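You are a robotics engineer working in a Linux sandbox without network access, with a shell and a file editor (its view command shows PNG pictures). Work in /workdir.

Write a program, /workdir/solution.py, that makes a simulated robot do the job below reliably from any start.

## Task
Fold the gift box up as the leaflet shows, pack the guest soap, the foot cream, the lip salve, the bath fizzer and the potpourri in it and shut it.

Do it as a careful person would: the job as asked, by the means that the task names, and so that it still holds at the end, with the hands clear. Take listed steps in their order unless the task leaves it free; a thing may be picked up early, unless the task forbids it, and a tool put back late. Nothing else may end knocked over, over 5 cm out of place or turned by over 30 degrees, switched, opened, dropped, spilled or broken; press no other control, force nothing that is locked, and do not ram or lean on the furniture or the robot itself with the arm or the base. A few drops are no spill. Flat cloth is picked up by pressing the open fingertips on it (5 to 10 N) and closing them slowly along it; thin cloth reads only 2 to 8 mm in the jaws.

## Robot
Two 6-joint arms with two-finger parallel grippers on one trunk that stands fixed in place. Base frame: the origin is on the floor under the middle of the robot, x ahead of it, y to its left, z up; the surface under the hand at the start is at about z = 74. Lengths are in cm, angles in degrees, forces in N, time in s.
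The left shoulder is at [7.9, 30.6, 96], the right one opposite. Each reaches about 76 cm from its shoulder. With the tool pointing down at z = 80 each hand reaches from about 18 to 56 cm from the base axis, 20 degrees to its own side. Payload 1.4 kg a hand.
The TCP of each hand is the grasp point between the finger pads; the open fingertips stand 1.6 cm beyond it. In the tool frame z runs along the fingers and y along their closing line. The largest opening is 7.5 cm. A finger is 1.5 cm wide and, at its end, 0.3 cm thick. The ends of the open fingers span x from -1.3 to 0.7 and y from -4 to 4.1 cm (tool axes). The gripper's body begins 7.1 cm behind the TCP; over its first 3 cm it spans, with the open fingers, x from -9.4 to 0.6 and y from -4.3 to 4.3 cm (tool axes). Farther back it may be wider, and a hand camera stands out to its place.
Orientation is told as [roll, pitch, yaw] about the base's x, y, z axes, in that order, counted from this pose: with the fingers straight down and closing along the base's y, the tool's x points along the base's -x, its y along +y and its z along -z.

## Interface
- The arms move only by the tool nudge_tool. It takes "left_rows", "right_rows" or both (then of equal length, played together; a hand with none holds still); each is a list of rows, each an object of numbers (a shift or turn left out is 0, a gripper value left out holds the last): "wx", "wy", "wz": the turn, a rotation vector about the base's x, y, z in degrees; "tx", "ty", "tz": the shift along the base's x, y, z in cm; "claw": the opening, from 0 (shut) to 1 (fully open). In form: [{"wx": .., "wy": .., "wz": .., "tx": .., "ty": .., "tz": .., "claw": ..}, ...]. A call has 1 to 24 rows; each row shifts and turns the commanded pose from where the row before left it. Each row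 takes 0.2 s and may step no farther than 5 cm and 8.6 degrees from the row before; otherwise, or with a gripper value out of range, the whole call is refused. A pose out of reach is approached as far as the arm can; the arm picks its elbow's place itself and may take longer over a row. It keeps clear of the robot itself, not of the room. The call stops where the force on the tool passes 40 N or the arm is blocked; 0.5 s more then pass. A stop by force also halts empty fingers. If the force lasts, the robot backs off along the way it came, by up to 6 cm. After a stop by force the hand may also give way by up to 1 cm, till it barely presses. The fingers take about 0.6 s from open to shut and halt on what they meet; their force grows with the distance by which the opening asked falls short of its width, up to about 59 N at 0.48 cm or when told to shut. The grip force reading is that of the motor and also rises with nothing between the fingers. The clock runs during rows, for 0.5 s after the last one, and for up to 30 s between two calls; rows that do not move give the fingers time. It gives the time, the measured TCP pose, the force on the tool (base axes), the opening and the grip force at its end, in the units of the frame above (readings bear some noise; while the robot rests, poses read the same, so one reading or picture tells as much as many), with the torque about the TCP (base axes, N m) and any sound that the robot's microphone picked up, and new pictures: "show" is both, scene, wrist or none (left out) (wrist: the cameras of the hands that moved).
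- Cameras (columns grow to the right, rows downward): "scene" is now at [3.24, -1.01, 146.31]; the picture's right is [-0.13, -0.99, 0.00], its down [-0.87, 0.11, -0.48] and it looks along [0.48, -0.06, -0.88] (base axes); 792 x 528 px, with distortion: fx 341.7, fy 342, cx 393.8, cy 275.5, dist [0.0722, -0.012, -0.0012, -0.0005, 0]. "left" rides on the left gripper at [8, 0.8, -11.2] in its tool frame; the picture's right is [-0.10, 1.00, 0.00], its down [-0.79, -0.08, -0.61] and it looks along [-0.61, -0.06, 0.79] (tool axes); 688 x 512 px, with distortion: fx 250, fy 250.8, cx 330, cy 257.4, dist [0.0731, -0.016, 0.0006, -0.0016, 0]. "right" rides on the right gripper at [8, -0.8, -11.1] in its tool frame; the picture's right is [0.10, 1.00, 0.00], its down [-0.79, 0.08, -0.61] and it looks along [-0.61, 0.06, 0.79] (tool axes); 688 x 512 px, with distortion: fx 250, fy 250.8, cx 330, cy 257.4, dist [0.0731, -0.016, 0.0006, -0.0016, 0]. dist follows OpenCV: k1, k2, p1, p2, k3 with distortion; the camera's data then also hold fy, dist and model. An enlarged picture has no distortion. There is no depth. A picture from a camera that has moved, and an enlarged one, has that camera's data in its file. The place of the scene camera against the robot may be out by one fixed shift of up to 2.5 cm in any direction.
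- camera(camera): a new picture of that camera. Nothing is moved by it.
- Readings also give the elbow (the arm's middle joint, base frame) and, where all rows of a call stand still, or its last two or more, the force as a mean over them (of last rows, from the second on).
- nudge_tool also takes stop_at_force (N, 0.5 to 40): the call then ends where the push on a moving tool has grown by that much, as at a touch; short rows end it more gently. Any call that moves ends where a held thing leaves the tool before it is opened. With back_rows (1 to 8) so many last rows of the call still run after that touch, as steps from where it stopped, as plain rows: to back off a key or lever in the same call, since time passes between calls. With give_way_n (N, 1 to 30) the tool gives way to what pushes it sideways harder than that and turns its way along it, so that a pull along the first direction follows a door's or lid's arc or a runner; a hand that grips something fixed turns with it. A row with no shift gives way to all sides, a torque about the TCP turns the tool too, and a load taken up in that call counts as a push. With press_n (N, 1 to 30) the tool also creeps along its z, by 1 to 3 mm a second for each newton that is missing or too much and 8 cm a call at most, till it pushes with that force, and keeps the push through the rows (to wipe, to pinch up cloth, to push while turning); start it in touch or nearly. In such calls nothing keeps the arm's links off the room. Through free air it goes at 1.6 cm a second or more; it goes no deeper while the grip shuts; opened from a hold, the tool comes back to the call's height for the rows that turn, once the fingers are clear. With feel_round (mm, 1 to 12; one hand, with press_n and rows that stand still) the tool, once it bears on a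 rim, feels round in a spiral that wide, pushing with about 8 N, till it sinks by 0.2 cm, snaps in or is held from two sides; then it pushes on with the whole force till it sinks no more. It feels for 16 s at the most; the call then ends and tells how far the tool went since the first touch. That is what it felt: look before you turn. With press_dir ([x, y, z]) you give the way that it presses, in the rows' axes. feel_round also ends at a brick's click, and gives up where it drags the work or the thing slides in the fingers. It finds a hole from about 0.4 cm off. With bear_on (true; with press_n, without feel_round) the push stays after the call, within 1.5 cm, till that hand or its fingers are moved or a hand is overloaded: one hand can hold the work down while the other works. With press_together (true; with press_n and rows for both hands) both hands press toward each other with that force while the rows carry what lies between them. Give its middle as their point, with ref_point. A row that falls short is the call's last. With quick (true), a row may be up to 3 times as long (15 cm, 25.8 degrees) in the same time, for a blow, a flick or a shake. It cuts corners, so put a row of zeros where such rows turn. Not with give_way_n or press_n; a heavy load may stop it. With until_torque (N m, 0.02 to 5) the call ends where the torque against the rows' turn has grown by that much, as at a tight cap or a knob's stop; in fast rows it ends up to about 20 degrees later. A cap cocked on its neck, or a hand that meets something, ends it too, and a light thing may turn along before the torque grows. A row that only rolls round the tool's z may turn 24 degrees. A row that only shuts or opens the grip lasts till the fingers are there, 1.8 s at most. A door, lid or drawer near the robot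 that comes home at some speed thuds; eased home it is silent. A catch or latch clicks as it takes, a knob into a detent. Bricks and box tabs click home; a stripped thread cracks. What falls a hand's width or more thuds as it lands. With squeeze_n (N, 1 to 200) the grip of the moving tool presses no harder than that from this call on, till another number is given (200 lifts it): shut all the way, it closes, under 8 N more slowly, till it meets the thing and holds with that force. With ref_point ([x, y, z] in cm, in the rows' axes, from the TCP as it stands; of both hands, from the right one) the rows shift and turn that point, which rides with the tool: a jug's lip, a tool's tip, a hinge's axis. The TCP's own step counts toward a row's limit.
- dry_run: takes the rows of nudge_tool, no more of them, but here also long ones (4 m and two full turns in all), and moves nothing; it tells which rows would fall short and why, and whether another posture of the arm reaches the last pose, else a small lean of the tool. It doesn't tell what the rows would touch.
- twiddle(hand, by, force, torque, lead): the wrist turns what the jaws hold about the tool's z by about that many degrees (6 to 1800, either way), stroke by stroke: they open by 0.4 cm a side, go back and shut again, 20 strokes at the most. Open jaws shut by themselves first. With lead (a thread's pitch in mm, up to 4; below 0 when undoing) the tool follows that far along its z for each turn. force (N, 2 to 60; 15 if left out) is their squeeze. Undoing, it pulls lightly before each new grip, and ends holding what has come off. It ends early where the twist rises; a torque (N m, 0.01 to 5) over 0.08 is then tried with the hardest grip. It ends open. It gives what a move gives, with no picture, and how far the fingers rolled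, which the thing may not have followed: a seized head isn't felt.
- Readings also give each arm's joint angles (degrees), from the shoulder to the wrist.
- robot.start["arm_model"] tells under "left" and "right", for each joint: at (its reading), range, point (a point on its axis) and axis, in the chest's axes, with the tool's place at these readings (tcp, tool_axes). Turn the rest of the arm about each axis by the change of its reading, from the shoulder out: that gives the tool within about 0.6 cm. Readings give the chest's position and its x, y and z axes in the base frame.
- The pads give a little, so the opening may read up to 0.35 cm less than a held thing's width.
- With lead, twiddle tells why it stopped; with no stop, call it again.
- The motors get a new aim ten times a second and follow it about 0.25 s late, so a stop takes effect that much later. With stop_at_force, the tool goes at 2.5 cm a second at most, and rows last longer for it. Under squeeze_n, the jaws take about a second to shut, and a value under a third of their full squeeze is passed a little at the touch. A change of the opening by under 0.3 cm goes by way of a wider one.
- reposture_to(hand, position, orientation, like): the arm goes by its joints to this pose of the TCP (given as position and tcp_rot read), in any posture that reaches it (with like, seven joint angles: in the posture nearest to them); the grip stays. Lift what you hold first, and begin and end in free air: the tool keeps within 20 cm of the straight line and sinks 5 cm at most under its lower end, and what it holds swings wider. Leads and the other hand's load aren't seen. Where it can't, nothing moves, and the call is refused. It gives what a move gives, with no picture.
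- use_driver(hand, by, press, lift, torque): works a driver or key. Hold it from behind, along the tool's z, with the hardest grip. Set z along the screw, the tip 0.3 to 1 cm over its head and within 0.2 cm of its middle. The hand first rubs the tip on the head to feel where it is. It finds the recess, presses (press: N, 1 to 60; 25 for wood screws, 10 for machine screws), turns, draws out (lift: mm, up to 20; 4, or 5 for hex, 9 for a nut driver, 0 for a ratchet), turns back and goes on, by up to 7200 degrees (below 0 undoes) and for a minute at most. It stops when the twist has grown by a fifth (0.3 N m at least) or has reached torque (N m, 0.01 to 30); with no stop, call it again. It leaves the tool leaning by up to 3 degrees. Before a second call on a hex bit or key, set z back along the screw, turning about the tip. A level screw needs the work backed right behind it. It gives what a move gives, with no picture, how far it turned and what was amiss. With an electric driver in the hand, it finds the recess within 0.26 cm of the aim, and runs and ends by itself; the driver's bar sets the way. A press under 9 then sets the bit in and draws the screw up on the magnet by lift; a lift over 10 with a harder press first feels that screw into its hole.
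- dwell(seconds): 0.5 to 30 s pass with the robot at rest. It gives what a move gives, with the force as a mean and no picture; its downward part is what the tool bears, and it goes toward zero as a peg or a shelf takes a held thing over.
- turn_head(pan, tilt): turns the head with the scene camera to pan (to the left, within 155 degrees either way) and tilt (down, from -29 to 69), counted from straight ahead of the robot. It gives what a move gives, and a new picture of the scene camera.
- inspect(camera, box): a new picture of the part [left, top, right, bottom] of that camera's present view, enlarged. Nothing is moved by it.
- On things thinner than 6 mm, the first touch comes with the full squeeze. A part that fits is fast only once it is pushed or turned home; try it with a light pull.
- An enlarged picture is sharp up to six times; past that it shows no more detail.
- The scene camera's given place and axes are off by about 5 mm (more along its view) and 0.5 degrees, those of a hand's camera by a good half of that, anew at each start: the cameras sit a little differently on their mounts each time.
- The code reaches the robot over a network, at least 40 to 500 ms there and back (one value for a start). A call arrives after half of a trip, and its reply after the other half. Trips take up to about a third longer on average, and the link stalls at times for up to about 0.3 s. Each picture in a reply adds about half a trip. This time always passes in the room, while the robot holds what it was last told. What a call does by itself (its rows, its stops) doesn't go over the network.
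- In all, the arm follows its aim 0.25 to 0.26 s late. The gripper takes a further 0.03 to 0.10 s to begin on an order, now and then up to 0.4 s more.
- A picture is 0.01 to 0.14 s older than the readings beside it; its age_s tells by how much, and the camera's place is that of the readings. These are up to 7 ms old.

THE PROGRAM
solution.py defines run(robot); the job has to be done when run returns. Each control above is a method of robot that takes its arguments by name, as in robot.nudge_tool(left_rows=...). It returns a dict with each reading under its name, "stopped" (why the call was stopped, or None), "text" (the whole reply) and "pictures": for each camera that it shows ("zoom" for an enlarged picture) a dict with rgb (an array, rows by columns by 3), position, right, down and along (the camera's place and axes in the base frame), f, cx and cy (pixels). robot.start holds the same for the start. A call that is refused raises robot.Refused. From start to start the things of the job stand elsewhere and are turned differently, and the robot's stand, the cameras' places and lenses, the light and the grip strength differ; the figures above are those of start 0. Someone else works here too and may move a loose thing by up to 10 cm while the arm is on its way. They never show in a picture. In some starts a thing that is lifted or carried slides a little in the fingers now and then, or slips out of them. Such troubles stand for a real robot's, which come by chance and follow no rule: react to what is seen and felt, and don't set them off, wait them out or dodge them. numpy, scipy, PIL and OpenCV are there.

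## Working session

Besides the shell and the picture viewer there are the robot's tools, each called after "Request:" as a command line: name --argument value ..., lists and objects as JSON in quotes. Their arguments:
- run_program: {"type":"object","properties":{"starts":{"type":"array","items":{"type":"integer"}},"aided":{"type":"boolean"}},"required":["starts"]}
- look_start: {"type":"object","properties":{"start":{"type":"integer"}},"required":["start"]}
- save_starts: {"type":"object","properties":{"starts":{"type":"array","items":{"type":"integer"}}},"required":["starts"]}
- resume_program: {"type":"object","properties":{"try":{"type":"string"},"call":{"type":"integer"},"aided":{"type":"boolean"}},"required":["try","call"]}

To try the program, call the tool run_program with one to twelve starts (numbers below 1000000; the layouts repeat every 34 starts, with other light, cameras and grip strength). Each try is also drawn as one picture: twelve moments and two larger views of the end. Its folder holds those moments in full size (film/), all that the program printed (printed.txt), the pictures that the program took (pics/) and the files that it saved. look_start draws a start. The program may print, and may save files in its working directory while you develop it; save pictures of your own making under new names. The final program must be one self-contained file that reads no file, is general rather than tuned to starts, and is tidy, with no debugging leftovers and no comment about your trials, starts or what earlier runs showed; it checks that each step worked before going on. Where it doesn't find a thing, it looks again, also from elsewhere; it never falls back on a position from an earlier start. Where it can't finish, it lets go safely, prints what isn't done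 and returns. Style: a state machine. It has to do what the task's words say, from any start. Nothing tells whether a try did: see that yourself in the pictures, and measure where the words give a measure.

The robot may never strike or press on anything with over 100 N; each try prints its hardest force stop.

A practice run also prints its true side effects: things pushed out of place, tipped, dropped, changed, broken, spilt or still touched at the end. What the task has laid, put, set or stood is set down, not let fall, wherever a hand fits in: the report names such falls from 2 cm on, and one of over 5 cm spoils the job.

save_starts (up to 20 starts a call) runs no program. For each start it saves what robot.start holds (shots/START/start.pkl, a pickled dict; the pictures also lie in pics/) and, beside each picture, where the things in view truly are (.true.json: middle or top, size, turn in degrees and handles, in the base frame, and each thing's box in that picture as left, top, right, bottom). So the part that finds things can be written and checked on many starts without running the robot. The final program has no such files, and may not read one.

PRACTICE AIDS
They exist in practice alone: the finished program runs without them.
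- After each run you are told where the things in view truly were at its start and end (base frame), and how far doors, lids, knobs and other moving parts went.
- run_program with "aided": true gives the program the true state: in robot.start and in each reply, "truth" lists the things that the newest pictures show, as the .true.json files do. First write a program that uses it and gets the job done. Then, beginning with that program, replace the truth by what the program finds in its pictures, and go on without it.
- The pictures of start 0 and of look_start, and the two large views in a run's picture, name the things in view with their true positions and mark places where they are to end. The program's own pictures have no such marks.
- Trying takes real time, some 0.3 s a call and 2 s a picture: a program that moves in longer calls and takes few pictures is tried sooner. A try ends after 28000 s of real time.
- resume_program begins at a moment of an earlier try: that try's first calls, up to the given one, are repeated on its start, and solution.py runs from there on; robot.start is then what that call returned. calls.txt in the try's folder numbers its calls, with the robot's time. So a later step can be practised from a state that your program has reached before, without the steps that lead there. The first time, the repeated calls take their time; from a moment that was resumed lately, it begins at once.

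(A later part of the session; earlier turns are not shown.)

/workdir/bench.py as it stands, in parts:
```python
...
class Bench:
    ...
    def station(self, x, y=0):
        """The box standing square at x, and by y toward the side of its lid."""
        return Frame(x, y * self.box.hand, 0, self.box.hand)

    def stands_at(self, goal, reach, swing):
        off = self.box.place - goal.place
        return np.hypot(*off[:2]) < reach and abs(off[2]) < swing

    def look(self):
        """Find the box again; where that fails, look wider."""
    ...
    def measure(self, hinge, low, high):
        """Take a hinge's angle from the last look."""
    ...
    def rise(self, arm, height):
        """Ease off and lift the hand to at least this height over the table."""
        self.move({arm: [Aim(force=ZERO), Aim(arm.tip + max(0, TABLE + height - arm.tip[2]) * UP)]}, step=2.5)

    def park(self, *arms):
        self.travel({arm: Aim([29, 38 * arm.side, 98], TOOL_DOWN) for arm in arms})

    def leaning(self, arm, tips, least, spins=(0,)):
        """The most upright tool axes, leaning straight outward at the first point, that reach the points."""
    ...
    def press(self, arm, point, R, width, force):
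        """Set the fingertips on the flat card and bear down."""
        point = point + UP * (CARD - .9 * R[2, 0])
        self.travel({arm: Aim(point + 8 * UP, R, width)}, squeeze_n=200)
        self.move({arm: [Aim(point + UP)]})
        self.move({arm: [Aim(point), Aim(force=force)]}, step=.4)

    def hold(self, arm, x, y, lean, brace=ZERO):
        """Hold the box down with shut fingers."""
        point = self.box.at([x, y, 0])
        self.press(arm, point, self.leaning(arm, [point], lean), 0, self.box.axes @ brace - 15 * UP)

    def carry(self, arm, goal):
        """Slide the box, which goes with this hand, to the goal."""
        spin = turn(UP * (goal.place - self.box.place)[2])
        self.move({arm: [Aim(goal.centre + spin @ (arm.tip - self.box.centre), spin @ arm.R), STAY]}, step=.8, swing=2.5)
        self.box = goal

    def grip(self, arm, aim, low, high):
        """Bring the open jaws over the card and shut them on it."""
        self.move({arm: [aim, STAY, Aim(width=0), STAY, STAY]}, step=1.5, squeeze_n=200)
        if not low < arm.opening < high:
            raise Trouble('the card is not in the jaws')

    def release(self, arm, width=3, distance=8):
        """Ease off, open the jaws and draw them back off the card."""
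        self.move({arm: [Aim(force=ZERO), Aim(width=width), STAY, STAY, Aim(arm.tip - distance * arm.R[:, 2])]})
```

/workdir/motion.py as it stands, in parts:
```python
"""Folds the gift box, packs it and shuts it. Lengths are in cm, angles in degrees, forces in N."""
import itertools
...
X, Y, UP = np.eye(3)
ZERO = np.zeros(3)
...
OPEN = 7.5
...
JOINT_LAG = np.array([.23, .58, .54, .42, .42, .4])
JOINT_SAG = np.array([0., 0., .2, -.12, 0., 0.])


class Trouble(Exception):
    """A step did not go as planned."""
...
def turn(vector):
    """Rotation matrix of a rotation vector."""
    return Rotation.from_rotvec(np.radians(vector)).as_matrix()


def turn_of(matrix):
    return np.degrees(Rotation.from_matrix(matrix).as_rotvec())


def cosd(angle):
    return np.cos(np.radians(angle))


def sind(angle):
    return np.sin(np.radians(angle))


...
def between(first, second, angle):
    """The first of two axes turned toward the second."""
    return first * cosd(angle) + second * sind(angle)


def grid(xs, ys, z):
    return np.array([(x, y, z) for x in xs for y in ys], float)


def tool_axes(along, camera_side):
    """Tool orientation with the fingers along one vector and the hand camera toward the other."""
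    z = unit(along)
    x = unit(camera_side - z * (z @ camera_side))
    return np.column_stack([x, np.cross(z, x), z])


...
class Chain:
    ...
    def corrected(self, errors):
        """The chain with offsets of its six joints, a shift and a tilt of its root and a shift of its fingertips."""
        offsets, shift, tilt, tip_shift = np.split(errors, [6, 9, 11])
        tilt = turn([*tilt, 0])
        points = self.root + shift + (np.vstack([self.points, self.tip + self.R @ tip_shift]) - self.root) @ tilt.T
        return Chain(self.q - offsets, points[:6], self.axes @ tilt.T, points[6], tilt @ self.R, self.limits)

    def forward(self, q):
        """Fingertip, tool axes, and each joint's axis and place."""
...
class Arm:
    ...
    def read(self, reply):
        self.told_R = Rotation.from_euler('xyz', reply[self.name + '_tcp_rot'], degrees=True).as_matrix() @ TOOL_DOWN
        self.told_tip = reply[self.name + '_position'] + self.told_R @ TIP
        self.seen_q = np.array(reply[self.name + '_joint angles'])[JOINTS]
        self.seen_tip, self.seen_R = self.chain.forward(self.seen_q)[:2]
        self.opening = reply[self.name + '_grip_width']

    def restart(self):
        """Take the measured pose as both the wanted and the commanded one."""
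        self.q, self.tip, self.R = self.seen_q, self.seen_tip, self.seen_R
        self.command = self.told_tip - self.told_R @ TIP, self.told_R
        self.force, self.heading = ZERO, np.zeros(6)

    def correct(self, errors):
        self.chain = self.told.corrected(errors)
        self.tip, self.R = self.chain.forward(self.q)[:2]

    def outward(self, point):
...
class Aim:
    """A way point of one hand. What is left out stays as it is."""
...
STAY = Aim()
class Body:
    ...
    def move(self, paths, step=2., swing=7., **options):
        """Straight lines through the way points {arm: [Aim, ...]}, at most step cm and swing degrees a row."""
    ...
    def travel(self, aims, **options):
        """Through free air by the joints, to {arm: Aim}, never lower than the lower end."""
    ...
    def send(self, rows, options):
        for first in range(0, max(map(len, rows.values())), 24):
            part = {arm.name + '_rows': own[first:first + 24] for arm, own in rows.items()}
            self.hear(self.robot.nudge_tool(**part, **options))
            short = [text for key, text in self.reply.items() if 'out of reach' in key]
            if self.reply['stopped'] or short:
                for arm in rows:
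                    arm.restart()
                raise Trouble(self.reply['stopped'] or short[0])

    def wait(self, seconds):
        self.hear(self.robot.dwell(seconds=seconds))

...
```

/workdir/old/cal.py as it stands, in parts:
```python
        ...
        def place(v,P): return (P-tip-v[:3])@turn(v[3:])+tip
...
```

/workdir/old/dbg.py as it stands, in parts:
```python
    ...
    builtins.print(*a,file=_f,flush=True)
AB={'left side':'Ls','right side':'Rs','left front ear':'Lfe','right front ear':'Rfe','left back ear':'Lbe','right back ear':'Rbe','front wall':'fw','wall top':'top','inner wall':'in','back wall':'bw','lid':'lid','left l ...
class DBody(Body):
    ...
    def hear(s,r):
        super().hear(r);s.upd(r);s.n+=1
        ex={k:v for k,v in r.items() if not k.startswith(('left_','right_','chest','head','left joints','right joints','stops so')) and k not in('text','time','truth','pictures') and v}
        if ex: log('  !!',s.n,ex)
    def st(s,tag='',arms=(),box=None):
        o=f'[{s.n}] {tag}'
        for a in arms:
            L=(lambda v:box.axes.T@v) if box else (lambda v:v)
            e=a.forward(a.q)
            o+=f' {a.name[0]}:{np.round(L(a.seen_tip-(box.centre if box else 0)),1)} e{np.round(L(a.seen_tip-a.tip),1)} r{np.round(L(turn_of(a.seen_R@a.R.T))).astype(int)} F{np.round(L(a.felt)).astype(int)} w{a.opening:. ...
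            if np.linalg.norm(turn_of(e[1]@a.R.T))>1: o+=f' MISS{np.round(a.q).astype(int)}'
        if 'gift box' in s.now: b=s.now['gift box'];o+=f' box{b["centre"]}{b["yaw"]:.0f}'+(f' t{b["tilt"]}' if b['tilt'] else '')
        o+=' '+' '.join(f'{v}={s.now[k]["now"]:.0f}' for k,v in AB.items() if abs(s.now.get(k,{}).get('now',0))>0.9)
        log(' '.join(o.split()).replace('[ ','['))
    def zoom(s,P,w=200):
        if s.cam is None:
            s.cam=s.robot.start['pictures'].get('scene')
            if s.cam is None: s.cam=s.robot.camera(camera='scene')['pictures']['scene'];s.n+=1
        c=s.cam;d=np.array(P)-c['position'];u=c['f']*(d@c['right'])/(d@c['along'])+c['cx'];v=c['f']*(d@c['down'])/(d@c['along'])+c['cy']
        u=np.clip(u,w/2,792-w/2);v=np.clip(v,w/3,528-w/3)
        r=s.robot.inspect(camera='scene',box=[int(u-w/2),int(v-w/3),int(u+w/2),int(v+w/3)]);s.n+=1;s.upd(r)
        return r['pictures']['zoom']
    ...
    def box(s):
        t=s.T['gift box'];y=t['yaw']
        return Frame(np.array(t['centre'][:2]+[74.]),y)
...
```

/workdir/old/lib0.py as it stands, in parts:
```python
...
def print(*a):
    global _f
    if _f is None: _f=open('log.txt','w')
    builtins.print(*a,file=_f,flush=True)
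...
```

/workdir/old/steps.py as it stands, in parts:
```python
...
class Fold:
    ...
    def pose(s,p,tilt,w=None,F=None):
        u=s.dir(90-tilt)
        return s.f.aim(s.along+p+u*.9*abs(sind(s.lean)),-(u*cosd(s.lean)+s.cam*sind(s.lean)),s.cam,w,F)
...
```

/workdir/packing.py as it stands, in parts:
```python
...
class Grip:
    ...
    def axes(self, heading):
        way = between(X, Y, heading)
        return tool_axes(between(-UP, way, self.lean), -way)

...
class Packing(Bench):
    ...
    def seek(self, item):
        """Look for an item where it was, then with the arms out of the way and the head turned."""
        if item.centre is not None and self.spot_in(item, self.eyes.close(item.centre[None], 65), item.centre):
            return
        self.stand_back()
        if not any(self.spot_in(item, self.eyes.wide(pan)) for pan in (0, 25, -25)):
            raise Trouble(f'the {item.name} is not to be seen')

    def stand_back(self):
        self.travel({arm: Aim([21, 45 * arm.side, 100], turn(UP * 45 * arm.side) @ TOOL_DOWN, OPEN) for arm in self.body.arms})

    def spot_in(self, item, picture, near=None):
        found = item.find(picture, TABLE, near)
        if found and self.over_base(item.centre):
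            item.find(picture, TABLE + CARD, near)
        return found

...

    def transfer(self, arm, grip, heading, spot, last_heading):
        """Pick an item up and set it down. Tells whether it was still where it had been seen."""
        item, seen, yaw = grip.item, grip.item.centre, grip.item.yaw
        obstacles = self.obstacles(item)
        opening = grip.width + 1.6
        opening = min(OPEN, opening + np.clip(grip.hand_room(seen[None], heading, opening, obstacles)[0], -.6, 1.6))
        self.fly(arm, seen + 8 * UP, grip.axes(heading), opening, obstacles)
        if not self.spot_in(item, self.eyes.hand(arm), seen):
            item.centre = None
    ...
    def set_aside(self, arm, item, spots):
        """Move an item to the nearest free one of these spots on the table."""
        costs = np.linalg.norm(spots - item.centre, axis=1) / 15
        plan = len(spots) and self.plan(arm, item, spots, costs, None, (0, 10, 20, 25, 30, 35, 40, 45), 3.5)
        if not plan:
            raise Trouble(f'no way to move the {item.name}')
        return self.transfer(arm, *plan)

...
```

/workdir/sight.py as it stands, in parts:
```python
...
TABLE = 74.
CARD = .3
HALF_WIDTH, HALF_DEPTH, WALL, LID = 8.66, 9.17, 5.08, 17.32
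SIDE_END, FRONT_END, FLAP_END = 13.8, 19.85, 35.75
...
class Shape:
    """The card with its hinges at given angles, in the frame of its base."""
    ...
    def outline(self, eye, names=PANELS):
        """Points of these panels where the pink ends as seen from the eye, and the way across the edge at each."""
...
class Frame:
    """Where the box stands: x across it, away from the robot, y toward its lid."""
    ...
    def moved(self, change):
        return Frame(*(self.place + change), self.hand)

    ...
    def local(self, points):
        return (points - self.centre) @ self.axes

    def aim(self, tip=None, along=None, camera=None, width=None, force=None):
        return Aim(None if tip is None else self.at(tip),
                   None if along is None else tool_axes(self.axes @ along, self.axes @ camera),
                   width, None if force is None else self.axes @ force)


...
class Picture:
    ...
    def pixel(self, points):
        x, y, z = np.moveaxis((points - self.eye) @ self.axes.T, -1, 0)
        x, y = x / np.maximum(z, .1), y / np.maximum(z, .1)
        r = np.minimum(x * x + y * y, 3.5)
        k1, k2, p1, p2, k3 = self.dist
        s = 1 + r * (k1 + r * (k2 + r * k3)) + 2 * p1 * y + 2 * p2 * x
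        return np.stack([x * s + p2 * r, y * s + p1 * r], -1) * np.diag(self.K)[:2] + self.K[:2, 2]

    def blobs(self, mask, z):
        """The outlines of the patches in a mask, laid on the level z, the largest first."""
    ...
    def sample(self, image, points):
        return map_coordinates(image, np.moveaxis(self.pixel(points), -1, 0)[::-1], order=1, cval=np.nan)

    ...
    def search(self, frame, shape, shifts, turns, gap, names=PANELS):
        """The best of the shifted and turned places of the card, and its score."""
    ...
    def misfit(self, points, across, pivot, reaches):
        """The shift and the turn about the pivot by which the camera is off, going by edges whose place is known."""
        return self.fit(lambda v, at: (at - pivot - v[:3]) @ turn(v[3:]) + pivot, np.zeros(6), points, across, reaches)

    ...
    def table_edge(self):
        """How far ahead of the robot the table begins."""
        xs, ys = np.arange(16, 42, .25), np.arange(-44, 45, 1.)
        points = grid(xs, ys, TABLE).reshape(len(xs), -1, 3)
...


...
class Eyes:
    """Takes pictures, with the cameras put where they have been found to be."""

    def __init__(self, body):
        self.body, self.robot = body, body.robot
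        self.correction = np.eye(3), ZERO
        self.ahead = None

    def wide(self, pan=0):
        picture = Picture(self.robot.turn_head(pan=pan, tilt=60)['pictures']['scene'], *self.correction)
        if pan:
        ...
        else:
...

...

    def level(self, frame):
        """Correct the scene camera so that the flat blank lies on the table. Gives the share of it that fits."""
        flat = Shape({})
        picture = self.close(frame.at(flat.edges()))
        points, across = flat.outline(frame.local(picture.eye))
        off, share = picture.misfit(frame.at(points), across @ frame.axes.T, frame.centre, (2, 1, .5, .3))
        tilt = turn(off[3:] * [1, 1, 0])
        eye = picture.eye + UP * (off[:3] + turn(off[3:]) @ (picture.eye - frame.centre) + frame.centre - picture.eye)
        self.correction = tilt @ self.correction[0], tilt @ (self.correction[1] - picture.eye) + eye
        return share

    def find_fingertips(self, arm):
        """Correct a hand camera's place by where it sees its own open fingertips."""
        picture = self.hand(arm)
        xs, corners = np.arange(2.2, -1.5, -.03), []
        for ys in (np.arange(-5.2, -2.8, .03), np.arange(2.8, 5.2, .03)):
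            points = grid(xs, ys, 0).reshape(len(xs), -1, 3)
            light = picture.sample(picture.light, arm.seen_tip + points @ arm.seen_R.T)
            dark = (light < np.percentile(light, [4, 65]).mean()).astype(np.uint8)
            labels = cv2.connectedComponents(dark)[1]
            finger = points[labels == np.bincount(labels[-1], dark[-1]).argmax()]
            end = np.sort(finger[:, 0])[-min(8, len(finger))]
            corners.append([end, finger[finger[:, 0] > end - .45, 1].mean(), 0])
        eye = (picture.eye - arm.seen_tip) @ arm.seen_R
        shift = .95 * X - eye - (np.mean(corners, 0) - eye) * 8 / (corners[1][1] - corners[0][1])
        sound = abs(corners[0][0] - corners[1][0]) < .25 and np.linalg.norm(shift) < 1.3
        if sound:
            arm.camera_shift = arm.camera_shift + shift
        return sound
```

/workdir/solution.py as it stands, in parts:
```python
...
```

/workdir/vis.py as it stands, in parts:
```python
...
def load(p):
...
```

```bash
cd /workdir; cat > folding.py <<'E'
from bench import *


# ---------------------------------------------------------------- folding

SIGN = {'near': -1, 'far': 1, 'front': -1, 'back': 1}


class Section:
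    """Hand poses in an upright plane across a hinge. Tilt moves the wrist outward, lean toward the camera's side."""

    def __init__(self, box, out, camera, offset, lean):
        self.box, self.out, self.camera, self.offset, self.lean = box, out, camera, offset, lean

    def way(self, angle):
        return between(self.out, UP, angle)

    def middle(self, point, tilt, width=None, force=None):
        """The middle between the fingertips at the point."""
        back = self.way(90 - tilt)
        return self.box.aim(self.offset + point + back * .9 * sind(self.lean), -between(back, self.camera, self.lean),
                            self.camera, width, force)

    def outer(self, point, tilt, width, force=None, lean=None, twist=0):
        """The corner of the outer fingertip at the point."""
        lean = self.lean if lean is None else lean
        back, camera = self.way(90 - tilt), between(self.camera, self.way(-tilt), twist)
        across, edge = between(self.way(-tilt), -self.camera, twist), between(camera, -back, lean)
        return self.box.aim(self.offset + point + .9 * edge - across * width / 2, -between(back, camera, lean), edge, width, force)

    def inner(self, point, tilt, width, force):
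        """The inner fingertip at the point."""
        return self.middle(point + self.way(-tilt) * width / 2, tilt, width, force)


class Folding(Bench):
    """The strokes that fold the card."""

    def catch(self, arm, section, reach, radius, push):
        """Rock a fingertip under the edge of the flat card. Gives the hand's poses along the arc of that edge."""
        out, rocked = section.out, dict(lean=-5, twist=10)
        start = out * (reach + 1.3)
        self.travel({arm: section.outer(start + 6 * UP, 7, OPEN, **rocked)}, squeeze_n=200)
        self.move({arm: [section.outer(start + UP, 7, OPEN, **rocked)]})
        self.move({arm: [section.outer(start - .2 * UP, 7, OPEN, **rocked), Aim(force=-3 * UP),
                         section.outer(out * (reach - 1) - .2 * UP, 7, OPEN, -2 * UP - push * out, **rocked), STAY]}, step=.4)
        pivot = out * (min(self.box.local(arm.seen_tip) @ out + 3.5, reach) - radius)

        def on_arc(slope, tilt, depth, squeeze, width, force, **pose):
            point = pivot + section.way(slope) * (radius - squeeze) - section.way(90 - tilt) * depth
            return section.outer(point, tilt, width, force, **pose)

        force, slope = .5 * UP - push * out, 90 / radius
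        self.move({arm: [on_arc(0, 7, .15, 1, OPEN, force, **rocked), on_arc(slope, 7, .15, 1, OPEN, force, **rocked),
                         on_arc(slope, 9, .15, 1, OPEN, force, twist=10), on_arc(2 * slope, 12, .15, 1, OPEN, force)]}, step=.6)
        return on_arc

    def lift_side(self, arm, section, slope, tilt):
        """Tip the card up by the edge of a side and take that side in the jaws."""
        on_arc = self.catch(arm, section, SIDE_END, SIDE_END + HALF_WIDTH, 4)
        force, light = UP - 4 * section.out, -2 * section.way(-tilt)
        self.move({arm: [on_arc(20, 14, .3, .5, OPEN, force), on_arc(30, 16, .5, 0, 6, force)]}, step=.8)
        self.move({arm: [on_arc(slope, tilt, 2.6, 0, 3.5, light)]}, step=.8)
        self.move({arm: [on_arc(slope, tilt, 2.6, 0, 0, light), STAY, STAY, STAY]})
        if arm.opening < .06:
            raise Trouble('the side slipped off the finger')

    def roll_side(self, arm, section, hinge):
        """Turn the side in the jaws over until it keeps its crease, and let it go."""
        def held(angle, lift=0):
            return section.middle(hinge + (CARD + lift) * UP + section.way(angle) * 1.9, 90 - angle, 0, ZERO)

        self.move({arm: [held(77, 3), held(92)]})
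        self.move({arm: [held(115), held(137)]})
        self.wait(3)
        self.move({arm: [held(100), held(78, 1.5)]})
        self.release(arm, 2)

    def take_wall(self, arm, place):
        """Grip a standing side from above."""
        out, angle = SIGN[place] * X, self.angles[place + ' side']
        end = Y if arm is self.aft else -Y
        section = Section(self.box, out, end, ZERO, 22)

        def held(radius, width=None):
            return section.middle(HALF_WIDTH * out + section.way(angle) * radius, min(90 - angle, 12), width)

        self.travel({arm: held(9, 5)})
        self.grip(arm, held(2.2), .06, .7)

    def push_over(self, arm, place, force):
        """Press a side far inward with a fingertip, so that it springs back to upright."""
        out, end = SIGN[place] * X, SIGN[place] * Y
        section, hinge = Section(self.box, out, end, 4 * end, 15), HALF_WIDTH * out

        def against(angle, push):
            point = hinge + section.way(angle) * 3.4 + section.way(angle - 90) * .15 + .3 * out
            return section.middle(point, 0, 0, push * section.way(angle + 90))

        outside = hinge + out * (WALL * cosd(self.angles[place + ' side']) + 1.8)
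        self.travel({arm: section.middle(outside + 8 * UP, 0, 0)})
        self.move({arm: [section.middle(outside + 3.4 * UP, 0), against(90, 2), against(110, 4), against(130, 6),
                         against(150, force), STAY]}, step=1)
        self.wait(8)
        self.move({arm: [against(150, 4), against(120, 2), against(90, 0), section.middle(hinge + 1.8 * out + 3.4 * UP, 0),
                         section.middle(hinge + 1.8 * out + 10 * UP, 0)]}, step=1.5)

    def turn_ear(self, arm, place, end, top):
        """Grip an ear from above and swing it in to the top angle."""
        out, along = SIGN[place] * X, SIGN[end] * Y
        corner, rest = HALF_WIDTH * out + 8.82 * along, self.angles[f'{place} {end} ear']
        first, radius = (max(rest, 0), 3.7) if place == 'far' else (max(rest, 20), 3)

        def held(angle, height=2.9, width=None, jaws=None):
            return self.box.aim(corner + height * UP + between(along, -out, angle) * radius, -UP,
                                SIGN[place] * between(along, -out, angle if jaws is None else jaws), width)

        self.travel({arm: held(rest - 8, 9, 4.5, first)})
        self.move({arm: [held(rest - 8, 2.9, 4.5, first), STAY]}, step=1.2)
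        self.grip(arm, held(first, width=0), .06, .7)
        self.move({arm: [held(angle) for angle in np.linspace(first, top, 12)[1:]]})
        self.wait(3)
        self.move({arm: [held(angle) for angle in np.linspace(top, 90, 5)[1:]]})
        self.release(arm, 2.5, 7)

    def raise_front(self, arm):
        """Sweep the front wall up and push its inner part over the ears."""
        section = Section(self.box, -Y, -X, .9 * X, 22)
        on_arc = self.catch(arm, section, FRONT_END, FRONT_END - HALF_DEPTH, 5)
        self.move({arm: [on_arc(30, 10, .3, .5, 6, 4 * Y + UP), on_arc(50, 5, .3, 0, 4, 3 * Y + UP)]}, step=.8)
        self.move({arm: [on_arc(70, 0, .3, 0, 3, 2.5 * Y), on_arc(88, 0, .5, 0, 3, 2.5 * Y)]}, step=.8)
        section, hinge = Section(self.box, -Y, -X, ZERO, 0), -HALF_DEPTH * Y

        def over(angle, push):
            rim = .68 * np.clip((angle - 60) / 30, 0, 1)
            point = hinge + WALL * UP + rim * Y + section.way(90 + angle) * (3.8 - rim) + section.way(angle) * .15
            return section.middle(point + 2 * Y, 0, 4, -push * section.way(angle))

        self.move({arm: [over(15, 3), over(30, 5)]}, step=.8)
        self.move({arm: [over(45, 5.5), over(60, 5.5), over(75, 6), over(90, 8)]}, step=.8)
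        self.wait(6)
        self.move({arm: [over(60, 2), over(30, 0), over(0, 0), section.middle(hinge - 2.5 * Y + 9 * UP, 0),
                         section.middle(hinge - 2.5 * Y + 13 * UP, 0)]}, step=1.2)

    def roll_front(self, arm):
        """Draw the creased inner wall down inside the front wall and pinch the two together."""
        section = Section(self.box, -Y, -X, ZERO, 0)

        def at(y, z, tilt, width=5, force=ZERO):
            return section.inner((y - HALF_DEPTH) * Y + z * UP, tilt, width, force)

        self.travel({arm: at(-5.5, 13, 15)}, squeeze_n=200)
        self.move({arm: [at(-5, 7, 15), at(-2.5, 7, 15), at(0, 7.2, 15, 5, 1.5 * Y), at(2.8, 6.4, 15, 5, 2 * Y - 2 * UP)]}, step=.9)
        self.move({arm: [at(3.6, 5.1, 15, 5, -6 * UP), STAY, at(3.5, 3.8, 10, 4.2, -10 * UP), STAY, at(2.9, 2.6, 5, 3.4, -9 * UP),
                         STAY, at(2, 1.9, 0, 2.4, -6 * UP), STAY]}, step=.4)
        self.move({arm: [at(.35, 1.5, 0, 0, -3 * UP), STAY]}, step=.4)
        self.wait(3)
        doubled = .6 < arm.opening < 1.3
        self.release(arm, 4, 10)
        return doubled

    def seat_front(self, arm, force):
        """Press on the rim of the front wall until its tabs go home."""
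        self.travel({arm: self.box.aim([0, -8.9, 10], [0, .1, -1], -Y, OPEN)})
        self.move({arm: [self.box.aim([0, -8.9, 6.1])]})
        self.move({arm: [self.box.aim([0, -8.9, 5.2]), Aim(force=-force * UP), STAY]}, step=.4)
        self.rise(arm, 10)

    def take_front(self, arm):
        """Grip the front wall from above."""
        self.travel({arm: self.box.aim([-2, -8.85, 9], between(-UP, X, 30), -X, 5)})
        self.grip(arm, self.box.aim([-2, -8.85, 2.3]), .55, 1.3)

    def raise_lid(self, arm, holder):
        """Tip the box to get a finger under the flap, then crease the back wall and the lid."""
        section = Section(self.box, Y, -X, 2.9 * X, 18)
        self.travel({arm: section.outer((FLAP_END + 1.5) * Y + 6 * UP, 35, OPEN)}, squeeze_n=200)
        self.move({arm: [section.outer((FLAP_END + 1.5) * Y + .6 * UP, 35, OPEN)]})
        tip, R = holder.tip, holder.R
        pitch, heel = turn(np.cross(self.box.axes @ Y, UP) * 9), self.box.at(-9.3 * Y)
        self.move({holder: [Aim(force=UP), Aim(heel + pitch @ (tip - heel) + UP, pitch @ R), STAY]}, swing=4)
        self.move({arm: [section.outer((FLAP_END - 2.5) * Y + .6 * UP, 35, OPEN)]}, step=1)
        self.move({arm: [section.outer((FLAP_END - 2) * Y + 2 * UP, 35, OPEN)], holder: [Aim(tip, R), Aim(force=-10 * UP)]},
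                  step=1, swing=4)

        def under(slope, tilt, width, force):
            return section.outer(11 * Y + section.way(slope) * 24.6 - section.way(90 - tilt) * 2.2, tilt, width, force)

        self.move({arm: [under(20, 35, OPEN, -2 * Y), under(35, 40, OPEN, -2 * Y)]}, step=1.2)
        self.grip(arm, under(45, 40, 0, ZERO), .06, 1.2)
        section = Section(self.box, Y, -X, 2 * X, 20)

        def held(back, lid, force=None):
            hand = min(lid, 100)
            point = HALF_DEPTH * Y + WALL * section.way(back) + 17 * section.way(lid) + 2 * section.way(hand)
            return section.middle(point, 90 - hand, None, force)

        self.move({arm: [held(55, 70), held(75, 90), held(90, 112)]})
        self.wait(6)
        self.move({arm: [held(65, 112, -6 * section.way(112)), held(42, 108, -7 * section.way(108))]}, step=.8)
        self.wait(4)
        self.move({arm: [held(45, 78, ZERO)]})
        self.release(arm, 5, 5)

    def turn_wing(self, arm, place, top):
        """Grip a wing from the flap's end and swing it in to the top angle."""
        out, rest = SIGN[place] * X, self.angles[place + ' wing']
        first, lift = (max(rest, 0), 5) if place == 'far' else (max(rest, 20), 0)

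        def held(angle, distance=12.5, width=None, jaws=None):
            back = self.angles['back'] + lift * max(0, angle - first) / (top - first)
            lid = back + self.angles['lid']
            up_lid, inward = between(Y, UP, lid), between(Y, UP, lid + 90)
            point = 8.2 * out + HALF_DEPTH * Y + WALL * between(Y, UP, back) + distance * up_lid + 3 * between(out, inward, angle)
            return self.box.aim(point, -up_lid, -between(out, inward, angle if jaws is None else jaws) , width)

        self.travel({arm: held(rest, 24, 6, first)})
        self.move({arm: [held(rest, 12.5, 6, first), STAY]}, step=1.5)
        self.grip(arm, held(first, width=0), .06, .7)
        self.move({arm: [held(angle) for angle in np.linspace(first, top, 12)[1:]]})
        self.wait(7)
        self.move({arm: [held(angle) for angle in np.linspace(top, 88, 6)[1:]]})
        self.release(arm, 1.5, 11.5)
E
cat > job.py <<'E'
from folding import *
from packing import *


# ---------------------------------------------------------------- the job

class Job(Folding, Packing):
    """The state machine. Each state does one step, checks it and names the state that follows."""

    TRIES = {'clear': 14, 'drag': 10, 'near_side': 6, 'far_side': 6}

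    def __init__(self, robot):
        super().__init__(robot)
        self.state, self.tries = 'survey', {}

    def advance(self):
        """Run one state. Tells whether to go on."""
        self.tries[self.state] = self.tries.get(self.state, 0) + 1
        if self.tries[self.state] > self.TRIES.get(self.state, 4):
            return False
        try:
            self.state = getattr(self, self.state)()
        except (Trouble, self.robot.Refused) as trouble:
            print(f'{self.state}: {trouble}')
            self.let_go()
        return self.state != 'done'

    def let_go(self):
        """Free both hands from whatever they touch and take them out of the way."""
        arms = sorted(self.body.arms, key=lambda arm: -arm.tip[2])
        for step, arm in itertools.product((self.back_off, self.park), arms):
            try:
                step(arm)
            except (Trouble, self.robot.Refused):
                arm.restart()

    def back_off(self, arm):
        self.release(arm, min(OPEN, arm.opening + 2), 5)
        self.rise(arm, 14)

    @property
    def home(self):
        """Where the box stands for most of the work."""
        return self.station(max(37, self.edge + 7))

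    @property
    def first_place(self):
        """Where a finger gets at the near edge of the blank: well on the table, or standing out over it."""
        return self.station(max(37, self.edge + (17 if self.edge < 26.5 else 10.5)))

    def find_blank(self):
        picture, flat = self.eyes.wide(), Shape({})
        outlines = picture.blobs(picture.pink > .6, TABLE)
        if not outlines or cv2.contourArea(outlines[0]) < 500:
            raise Trouble('the blank is not to be seen')
        moments = cv2.moments(outlines[0])
        middle = np.array([moments['m10'], moments['m01'], 0]) / moments['m00']
        yaw = np.degrees(np.arctan2(-2 * moments['mu11'], moments['mu02'] - moments['mu20'])) / 2
        guesses = [Frame(*(middle - 6.5 * hand * between(Y, -X, yaw))[:2], yaw, hand) for hand in (1, -1)]
        found = [picture.search(guess, flat, np.arange(-4, 4.1, .5), np.arange(-8, 9, 2), .7) for guess in guesses]
        self.box = max(found, key=lambda pair: pair[1])[0]

    def survey(self):
        self.stand_back()
        self.find_blank()
        if self.eyes.level(self.box) < .6:
            raise Trouble('the blank does not look as it should')
        self.find_blank()
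        self.edge = self.eyes.ahead.table_edge()
        self.aft, self.fore = self.body.arms[::self.box.hand]
        for item in self.items:
            if not self.spot_in(item, self.eyes.ahead):
                self.seek(item)
        return 'calibrate'

    def calibrate(self):
        """Fit each arm's errors to the way its camera sees the blank."""
        for arm in self.body.arms:
            self.look()
            before, own = self.box, np.array([1, arm.side, 1])
            views = []
            for tip, along, camera in (([38, 12, 92], -UP, Y - X), ([38, 5, 82], -UP, Y - X), ([38, 5, 82], [.5, -.5, -1], Y - X),
                                       ([38, 9, 82], -UP, -X), ([38, 9, 82], [.2, -.7, -1], -X), ([47, 10, 82], -UP, Y),
                                       ([30, 5, 82], [0, -.3, -1], Y), ([42, 28, 88], [0, -.4, -1], Y)):
                self.travel({arm: Aim(own * tip, tool_axes(own * along, own * camera), 0 if views else OPEN)})
                if not views:
                    self.eyes.find_fingertips(arm)
                views.append(self.eyes.hand_pose(arm, self.box))
            self.stand_back()
            self.look()
            if not self.stands_at(before, .4, 1) or not arm.calibrate([view for view in views if view]):
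                raise Trouble('the views of the blank do not agree')
        return 'clear'

    def crowded(self, points, margin):
        """Which points lie where the blank or the folding hands will come."""
        goal = self.first_place
        zones = [(self.box.moved((goal.place - self.box.place) * t), (SIDE_END, FRONT_END, FLAP_END)) for t in np.linspace(0, 1, 12)]
        zones += [(place, (16.5, 25, 41)) for place in (goal, self.home, self.station(34.5))]
        inside = np.zeros(len(points), bool)
        for frame, (side, front, back) in zones:
            x, y, _ = frame.local(points).T
            inside |= (abs(x) < side + margin) & (y > -front - margin) & (y < back + margin)
        return inside

    def clear(self):
        """Move one item that lies in the way to the side."""
        for item in self.items:
            if self.crowded(item.rim(), .7).any():
                self.seek(item)
                arm = self.body.arms[int(item.centre[1] < 0)]
                spots = grid(np.arange(max(30, self.edge + 5), 62, 1.5), arm.side * np.arange(36, 51.1, 1.5), TABLE)
                self.set_aside(arm, item, spots[~self.crowded(spots, 2.2 + np.hypot(*item.size[:2]) / 2)])
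                self.park(arm)
                self.seek(item)
                return 'clear'
        return 'drag'

    def drag(self):
        """Slide the blank under two fingertips until it lies square in front of the robot."""
        self.park(*self.body.arms)
        self.look()
        goal = self.first_place
        if self.stands_at(goal, 1, 3):
            return 'near_side'
        start = self.box.at(7 * Y)
        arm = self.body.arms[int(start[1] < 0)]
        R = self.leaning(arm, [start, goal.at(7 * Y)], 0, [0, -self.box.place[2]])
        self.press(arm, start, R, OPEN, -10 * UP)
        self.carry(arm, goal)
        self.rise(arm, 8)
        return 'drag'

    def near_side(self):
        self.look()
        if not self.stands_at(self.first_place, 1.2, 4):
            return 'drag'
        self.hold(self.aft, 11.5, 5, 20, -2 * X)
        section = Section(self.box, -X, -Y, -Y, 22)
        self.lift_side(self.fore, section, 35, 25)
        self.rise(self.aft, 6)
        self.move({self.aft: [Aim(self.aft.tip + self.box.axes @ [-4, 15, 10])]}, step=3)
        self.roll_side(self.fore, section, (max(37, self.edge + 10.5) - self.box.centre[0] - HALF_WIDTH) * X)
        self.angles['near side'] = 75
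        return 'far_side'

    def far_side(self):
        self.park(*self.body.arms)
        self.look()
        if self.measure('near side', 0, 100) < 45:
            return 'near_side'
        self.take_wall(self.fore, 'near')
        self.carry(self.fore, self.station(34.5, 2))
        self.move({self.fore: [Aim(force=-(12 if self.edge < 24 else 0) * UP + 2 * X)]})
        self.look()
        section = Section(self.box, X, Y, 6 * Y, 22)
        self.lift_side(self.aft, section, 42, 16)
        self.release(self.fore)
        self.park(self.fore)
        self.roll_side(self.aft, section, (self.home.centre[0] - self.box.centre[0] + HALF_WIDTH) * X)
        self.angles['far side'] = 75
        return 'square_sides'

    def square_sides(self):
        self.park(*self.body.arms)
        self.look()
        self.measure('near side', 0, 100)
        self.measure('far side', 0, 100)
        return 'done'


def run(robot):
    job = Job(robot)
    while job.advance():
        pass
E
python3 - <<'E'
s=open('/workdir/motion.py').read()
s=s.replace('''    def correct(self, errors):
        self.chain = self.told.corrected(errors)
        self.tip, self.R = self.chain.forward(self.q)[:2]
''','''    def calibrate(self, views):
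        """Fit the chain's errors to true poses (joint angles, fingertip, tool axes). Tells whether they agree."""
        def misses(errors):
            chain = self.told.corrected(errors)
            poses = [(chain.forward(q), tip, R) for q, tip, R in views]
            return np.ravel([np.r_[(pose[0] - tip) / .12, turn_of(pose[1] @ R.T) / .3] for pose, tip, R in poses])

        if len(views) < 4:
            return False
        errors = least_squares(lambda e: np.r_[misses(e), e / ARM_ERRORS], 0 * ARM_ERRORS, loss='soft_l1', f_scale=2, max_nfev=12).x
        self.chain = self.told.corrected(errors)
        self.tip, self.R = self.chain.forward(self.q)[:2]
        return np.median(abs(misses(errors))) < 2.5
''')
s=s.replace('''JOINT_SAG = np.array([0., 0., .2, -.12, 0., 0.])
''','''JOINT_SAG = np.array([0., 0., .2, -.12, 0., 0.])
ARM_ERRORS = np.array([.7, 1, 1, 2.5, 1.5, 2.5, 1.2, 1.2, 1.2, .5, .5, .3, .3, .3])
''')
open('/workdir/motion.py','w').write(s)
s=open('/workdir/sight.py').read()
s=s.replace('''    def level(self, frame):''','''    def hand_pose(self, arm, frame):
        """Joint angles, and the fingertip and tool axes as the hand camera's view of the flat blank shows them."""
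        picture = self.hand(arm)
        points, across = Shape({}).outline(frame.local(picture.eye))
        points, across = frame.at(points), across @ frame.axes.T
        lit = picture.sample(picture.light, points) > .45 * np.percentile(picture.light, 60)
        if lit.sum() < 60:
            return None
        off, share = picture.misfit(points[lit], across[lit], arm.seen_tip, (4, 3, 2, 1, .5, .3))
        return (arm.seen_q, arm.seen_tip + off[:3], turn(off[3:]) @ arm.seen_R) if share > .5 else None

    def level(self, frame):''')
open('/workdir/sight.py','w').write(s)
E
cat > dev.py <<'E'
# practice-only harness: logging + state pickles
import os,sys,pickle,time,builtins,traceback
import numpy as np
from job import *
import motion,sight,bench,packing,job as jobmod
np.set_printoptions(suppress=True,precision=1,linewidth=250)
AB={'near side':'Ns','far side':'Fs','near front ear':'Nfe','far front ear':'Ffe','near back ear':'Nbe','far back ear':'Fbe','front':'fw','top':'top','inner':'in','back':'bw','lid':'lid','near wing':'Nw','far wing':'Fw','flap':'flap'}
START=int(os.getcwd().split('start')[-1].split('_')[0]) if 'start' in os.getcwd() else 0
class G: f=None;job=None;T={};now={};n=0;t=0;zoom=();last={};hand=1
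def log(*a):
    if G.f is None: G.f=open('log.txt','w')
    builtins.print(' '.join(' '.join(map(str,a)).split()).replace('[ ','[').replace(' ]',']'),file=G.f,flush=True)
def upd(r):
    G.now={}
    for t in r.get('truth',[]):
        if t['name']=='gift box': G.hand=1 if abs(t['yaw'])<90 else -1
    for t in r.get('truth',[]):
        k=t['name'].replace('gift box ','').replace('lid wing','wing').replace('lid flap','flap').replace('wall top','top').replace(' wall','')
        a,b=('near','far')[::G.hand];G.now[k.replace('left',a).replace('right',b)]=t
    if 'lid' in G.now and 'gift box' in G.now and 'back' not in G.now and 'pivot' in G.now['lid']:
        t=G.now['gift box'];p=turn(-UP*t['yaw'])@(np.array(G.now['lid']['pivot'])-t['centre']);G.now['back']={'now':np.degrees(np.arctan2(p[2],p[1]-9.17))}
    G.T.update(G.now)
def tbox():
    t=G.T.get('gift box')
    return t and Frame(*t['centre'][:2],(t['yaw']+90)%180-90,G.hand)
def changes():
    o=''
    if 'gift box' in G.now:
        t=G.now['gift box'];s=f'{tbox().place}'+(f't{t["tilt"]}' if t['tilt'] else '')
        if s!=G.last.get('box'): o+=' box'+s;G.last['box']=s
    for k,v in AB.items():
        if k in G.now and 'now' in G.now[k] and abs(G.now[k]['now']-G.last.get(k,0))>1.5: G.last[k]=G.now[k]['now'];o+=f' {v}={G.last[k]:.0f}'
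    for i in G.job.items:
        if i.name in G.now:
            t=G.now[i.name];c=np.array(t['centre'])
            if np.linalg.norm(c-G.last.setdefault(i.name,c))>.25: G.last[i.name]=c;o+=f' {i.name[-5:]}{c}{t["yaw"]:.0f}'+(f't{t["tilt"]}' if t.get('tilt') else '')
    return o
class Proxy:
    def __init__(s,robot): s.r=robot;s.start=robot.start;s.Refused=robot.Refused
    def __getattr__(s,name):
        def call(**k):
            try: r=getattr(s.r,name)(**k)
            except s.Refused as e: log('REFUSED',name,str(e)[:200]);raise
            finally: G.n+=1
            upd(r);G.t=r.get('time',G.t)
            if name not in('nudge_tool','dwell'): return r
            f=sys._getframe(1)
            while f.f_code.co_filename.endswith(('motion.py','dev.py')): f=f.f_back
            tag=f.f_code.co_name;j=G.job;o=f'[{G.n}] {tag}:{f.f_lineno}';box=j.box or Frame(0,0,0,1)
            if tag in('park','stand_back','calibrate','fly','transfer'): box=Frame(0,0,0,1)
            tip=None
            for a in j.body.arms:
                a.read(r)
                if a.name+'_rows' in k:
                    at,R=a.chain.forward(a.q)[:2];tip=a.seen_tip;o+=f' {a.name[0]}{box.local(a.seen_tip)}'
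                    if len(k[a.name+'_rows'])<24:
                        o+=f' e{(a.seen_tip-a.tip)@box.axes}';e=turn_of(a.seen_R@a.R.T)@box.axes
                        if abs(e).max()>2.5: o+=f' r{np.round(e).astype(int)}'
                        if np.linalg.norm(turn_of(R@a.R.T))>1 or np.linalg.norm(at-a.tip)>.1: o+=f' MISS{np.round(a.q).astype(int)}'
                    o+=f' F{np.round(np.array(r[a.name+"_force"])@box.axes).astype(int)} w{a.opening:.2f}'
            ex={k:v for k,v in r.items() if not k.startswith(('left_','right_','chest','head','left joints','right joints','stops so')) and k not in('text','time','truth','pictures') and v}
            c=changes()
            if c or ex or 'MISS' in o or tag not in('park','stand_back','calibrate','fly','rise'): log(o+c,'!!'+str(ex)[:260] if ex else '')
            if tag in G.zoom and j.eyes.ahead:
                if tip is not None: G.tip=tip
                u,v=j.eyes.ahead.pixel(G.tip);w=G.zoom[tag];u=np.clip(u,w/2,792-w/2);v=np.clip(v,w/3,528-w/3)
                s.inspect(camera='scene',box=[int(u-w/2),int(v-w/3),int(u+w/2),int(v+w/3)])
            return r
        return call
def wrap(cls,name,after):
    old=getattr(cls,name)
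    def new(s,*a,**k):
        t=time.process_time();r=old(s,*a,**k);G.cpu=time.process_time()-t;after(s,r,*a);return r
    setattr(cls,name,new)
wrap(Picture,'fit',lambda s,r,*a:setattr(G,'share',r[1]))
wrap(Bench,'look',lambda s,r,*a:log(f'[{G.n}] LOOK',s.box.place,'err',tbox() and s.box.place-tbox().place,f'share {G.share:.2f}',changes()))
wrap(Bench,'measure',lambda s,r,h,*a:log(' MEASURE',h,r,'true',G.now.get(h,{}).get('now',f'({G.T.get(h,{}).get("now")})')))
wrap(Eyes,'find_fingertips',lambda s,r,arm:log(' tips',r,np.round(arm.camera_shift,2).tolist()))
def _cal(s,r,views):
    m=np.array([np.r_[s.chain.forward(q)[0]-t,turn_of(s.chain.forward(q)[1]@R.T)] for q,t,R in views] or [np.zeros(6)])
    log(' CAL',s.name,r,len(views),'rms',np.round(m.std(0),2).tolist(),'shift',views and s.chain.forward(views[0][0])[0]-s.told.forward(views[0][0])[0])
wrap(Arm,'calibrate',_cal)
def _find(s,r,p,*a):
    t=G.T.get(s.name);cam='scene' if p.eye[2]>130 else 'hand'
    if r and t: log(f'[{G.n}] FIND',s.name[-5:],cam,s.centre[:2],'err',(s.centre-t['centre'])[:2],'' if s.round else round((s.yaw-t['yaw']+90)%180-90))
    else: log(f'[{G.n}] FIND',s.name[-5:],cam,r and s.centre)
wrap(Item,'find',_find)
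wrap(Packing,'plan',lambda s,r,arm,item,*a:log(' PLAN',item.name,arm.name,r and f'across {r[0].across} lean {r[0].lean} head {r[1]:.0f} -> {r[2][:2]} box{s.box.local(r[2])[:2]} {r[3]:.0f}',f'cpu {G.cpu:.1f}'))
jobmod.print=lambda *a:(log('PRINT',*a),builtins.print(*a))
class P(pickle.Pickler):
    def persistent_id(s,o): return 'robot' if isinstance(o,Proxy) else None
def go(robot,stop=None,resume=None,zoom={},state=None,limit=2400):
    proxy=Proxy(robot);upd(robot.start);G.zoom=zoom
    if resume:
        import glob
        class U(pickle.Unpickler):
            def persistent_load(s,i): return proxy
        run,name=resume[START] if isinstance(resume,dict) else resume
        f=glob.glob(f'/workdir/runs/{run}_start{START}/state_*{name}.pkl')[0];G.job=j=U(open(f,'rb')).load();G.n=int(f.split('state_')[1][:3])
        j.state=state or j.state;j.tries={}
    else: G.job=j=Job(proxy)
    t0=None
    try:
        while j.state!=stop:
            t0=G.t if not t0 else t0
            if G.t-t0>limit: break
            log(f'=== {j.state} call {G.n} t {G.t:.0f}'+(f' edge {j.edge}' if j.state=='calibrate' else ''))
            j.picture=None;j.body.reply={}
            if j.eyes.ahead is not None and j.state!='calibrate': a=j.eyes.ahead;a.red=a.blue=a.pink=None;a.light=np.zeros(a.light.shape,bool)
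            P(open(f'state_{G.n:03d}_{j.state}{j.tries.get(j.state,0)}.pkl','wb')).dump(j)
            if not j.advance(): break
    except Exception: log(traceback.format_exc()[-900:]);j.let_go()
    log(f'=== END {j.state} call {G.n} t {G.t:.0f}',' '.join(f'{v}={G.T[k]["now"]:.0f}' for k,v in AB.items() if 'now' in G.T.get(k,{})))
    if j.state==stop: j.picture=None;j.body.reply={};P(open(f'state_{G.n:03d}_{j.state}0.pkl','wb')).dump(j)
E
cat > mk.sh <<'E'
# mk.sh "args of dev.go"
printf "import sys; sys.path.insert(0,'/workdir')\nimport dev\ndef run(robot): dev.go(robot,$1)\n" > /workdir/solution.py
E
cat > lg.sh <<'E'
# lg.sh RUN regex [cols] [tail]
for d in /workdir/runs/$1*; do echo "== $(basename $d)"; grep -E "${2:-.}" $d/log.txt | cut -c1-${3:-170} | tail -n ${4:-60}; done
E
sh mk.sh "stop='near_side',limit=400"; python3 -c "import dev"; grep -n "^wing\|def wing" -A4 old/steps.py | head -8
```

```text
112:def wing(b,arm,f,sx,b0,top,up=0):
113-    bw,ld=lid_now(b)
114-    def P(be,s=12.5,w=None,turn=None,up=0,rho=3):
115-        d=lambda a:sx*X*cosd(a)+yz(ld+up+90)*sind(a)
116-        return f.aim(np.array([8.2*sx,9.17,.15])+5.08*yz(bw+up)+s*yz(ld+up)+rho*d(be),-yz(ld+up),-d(be if turn is None else turn),w)
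```

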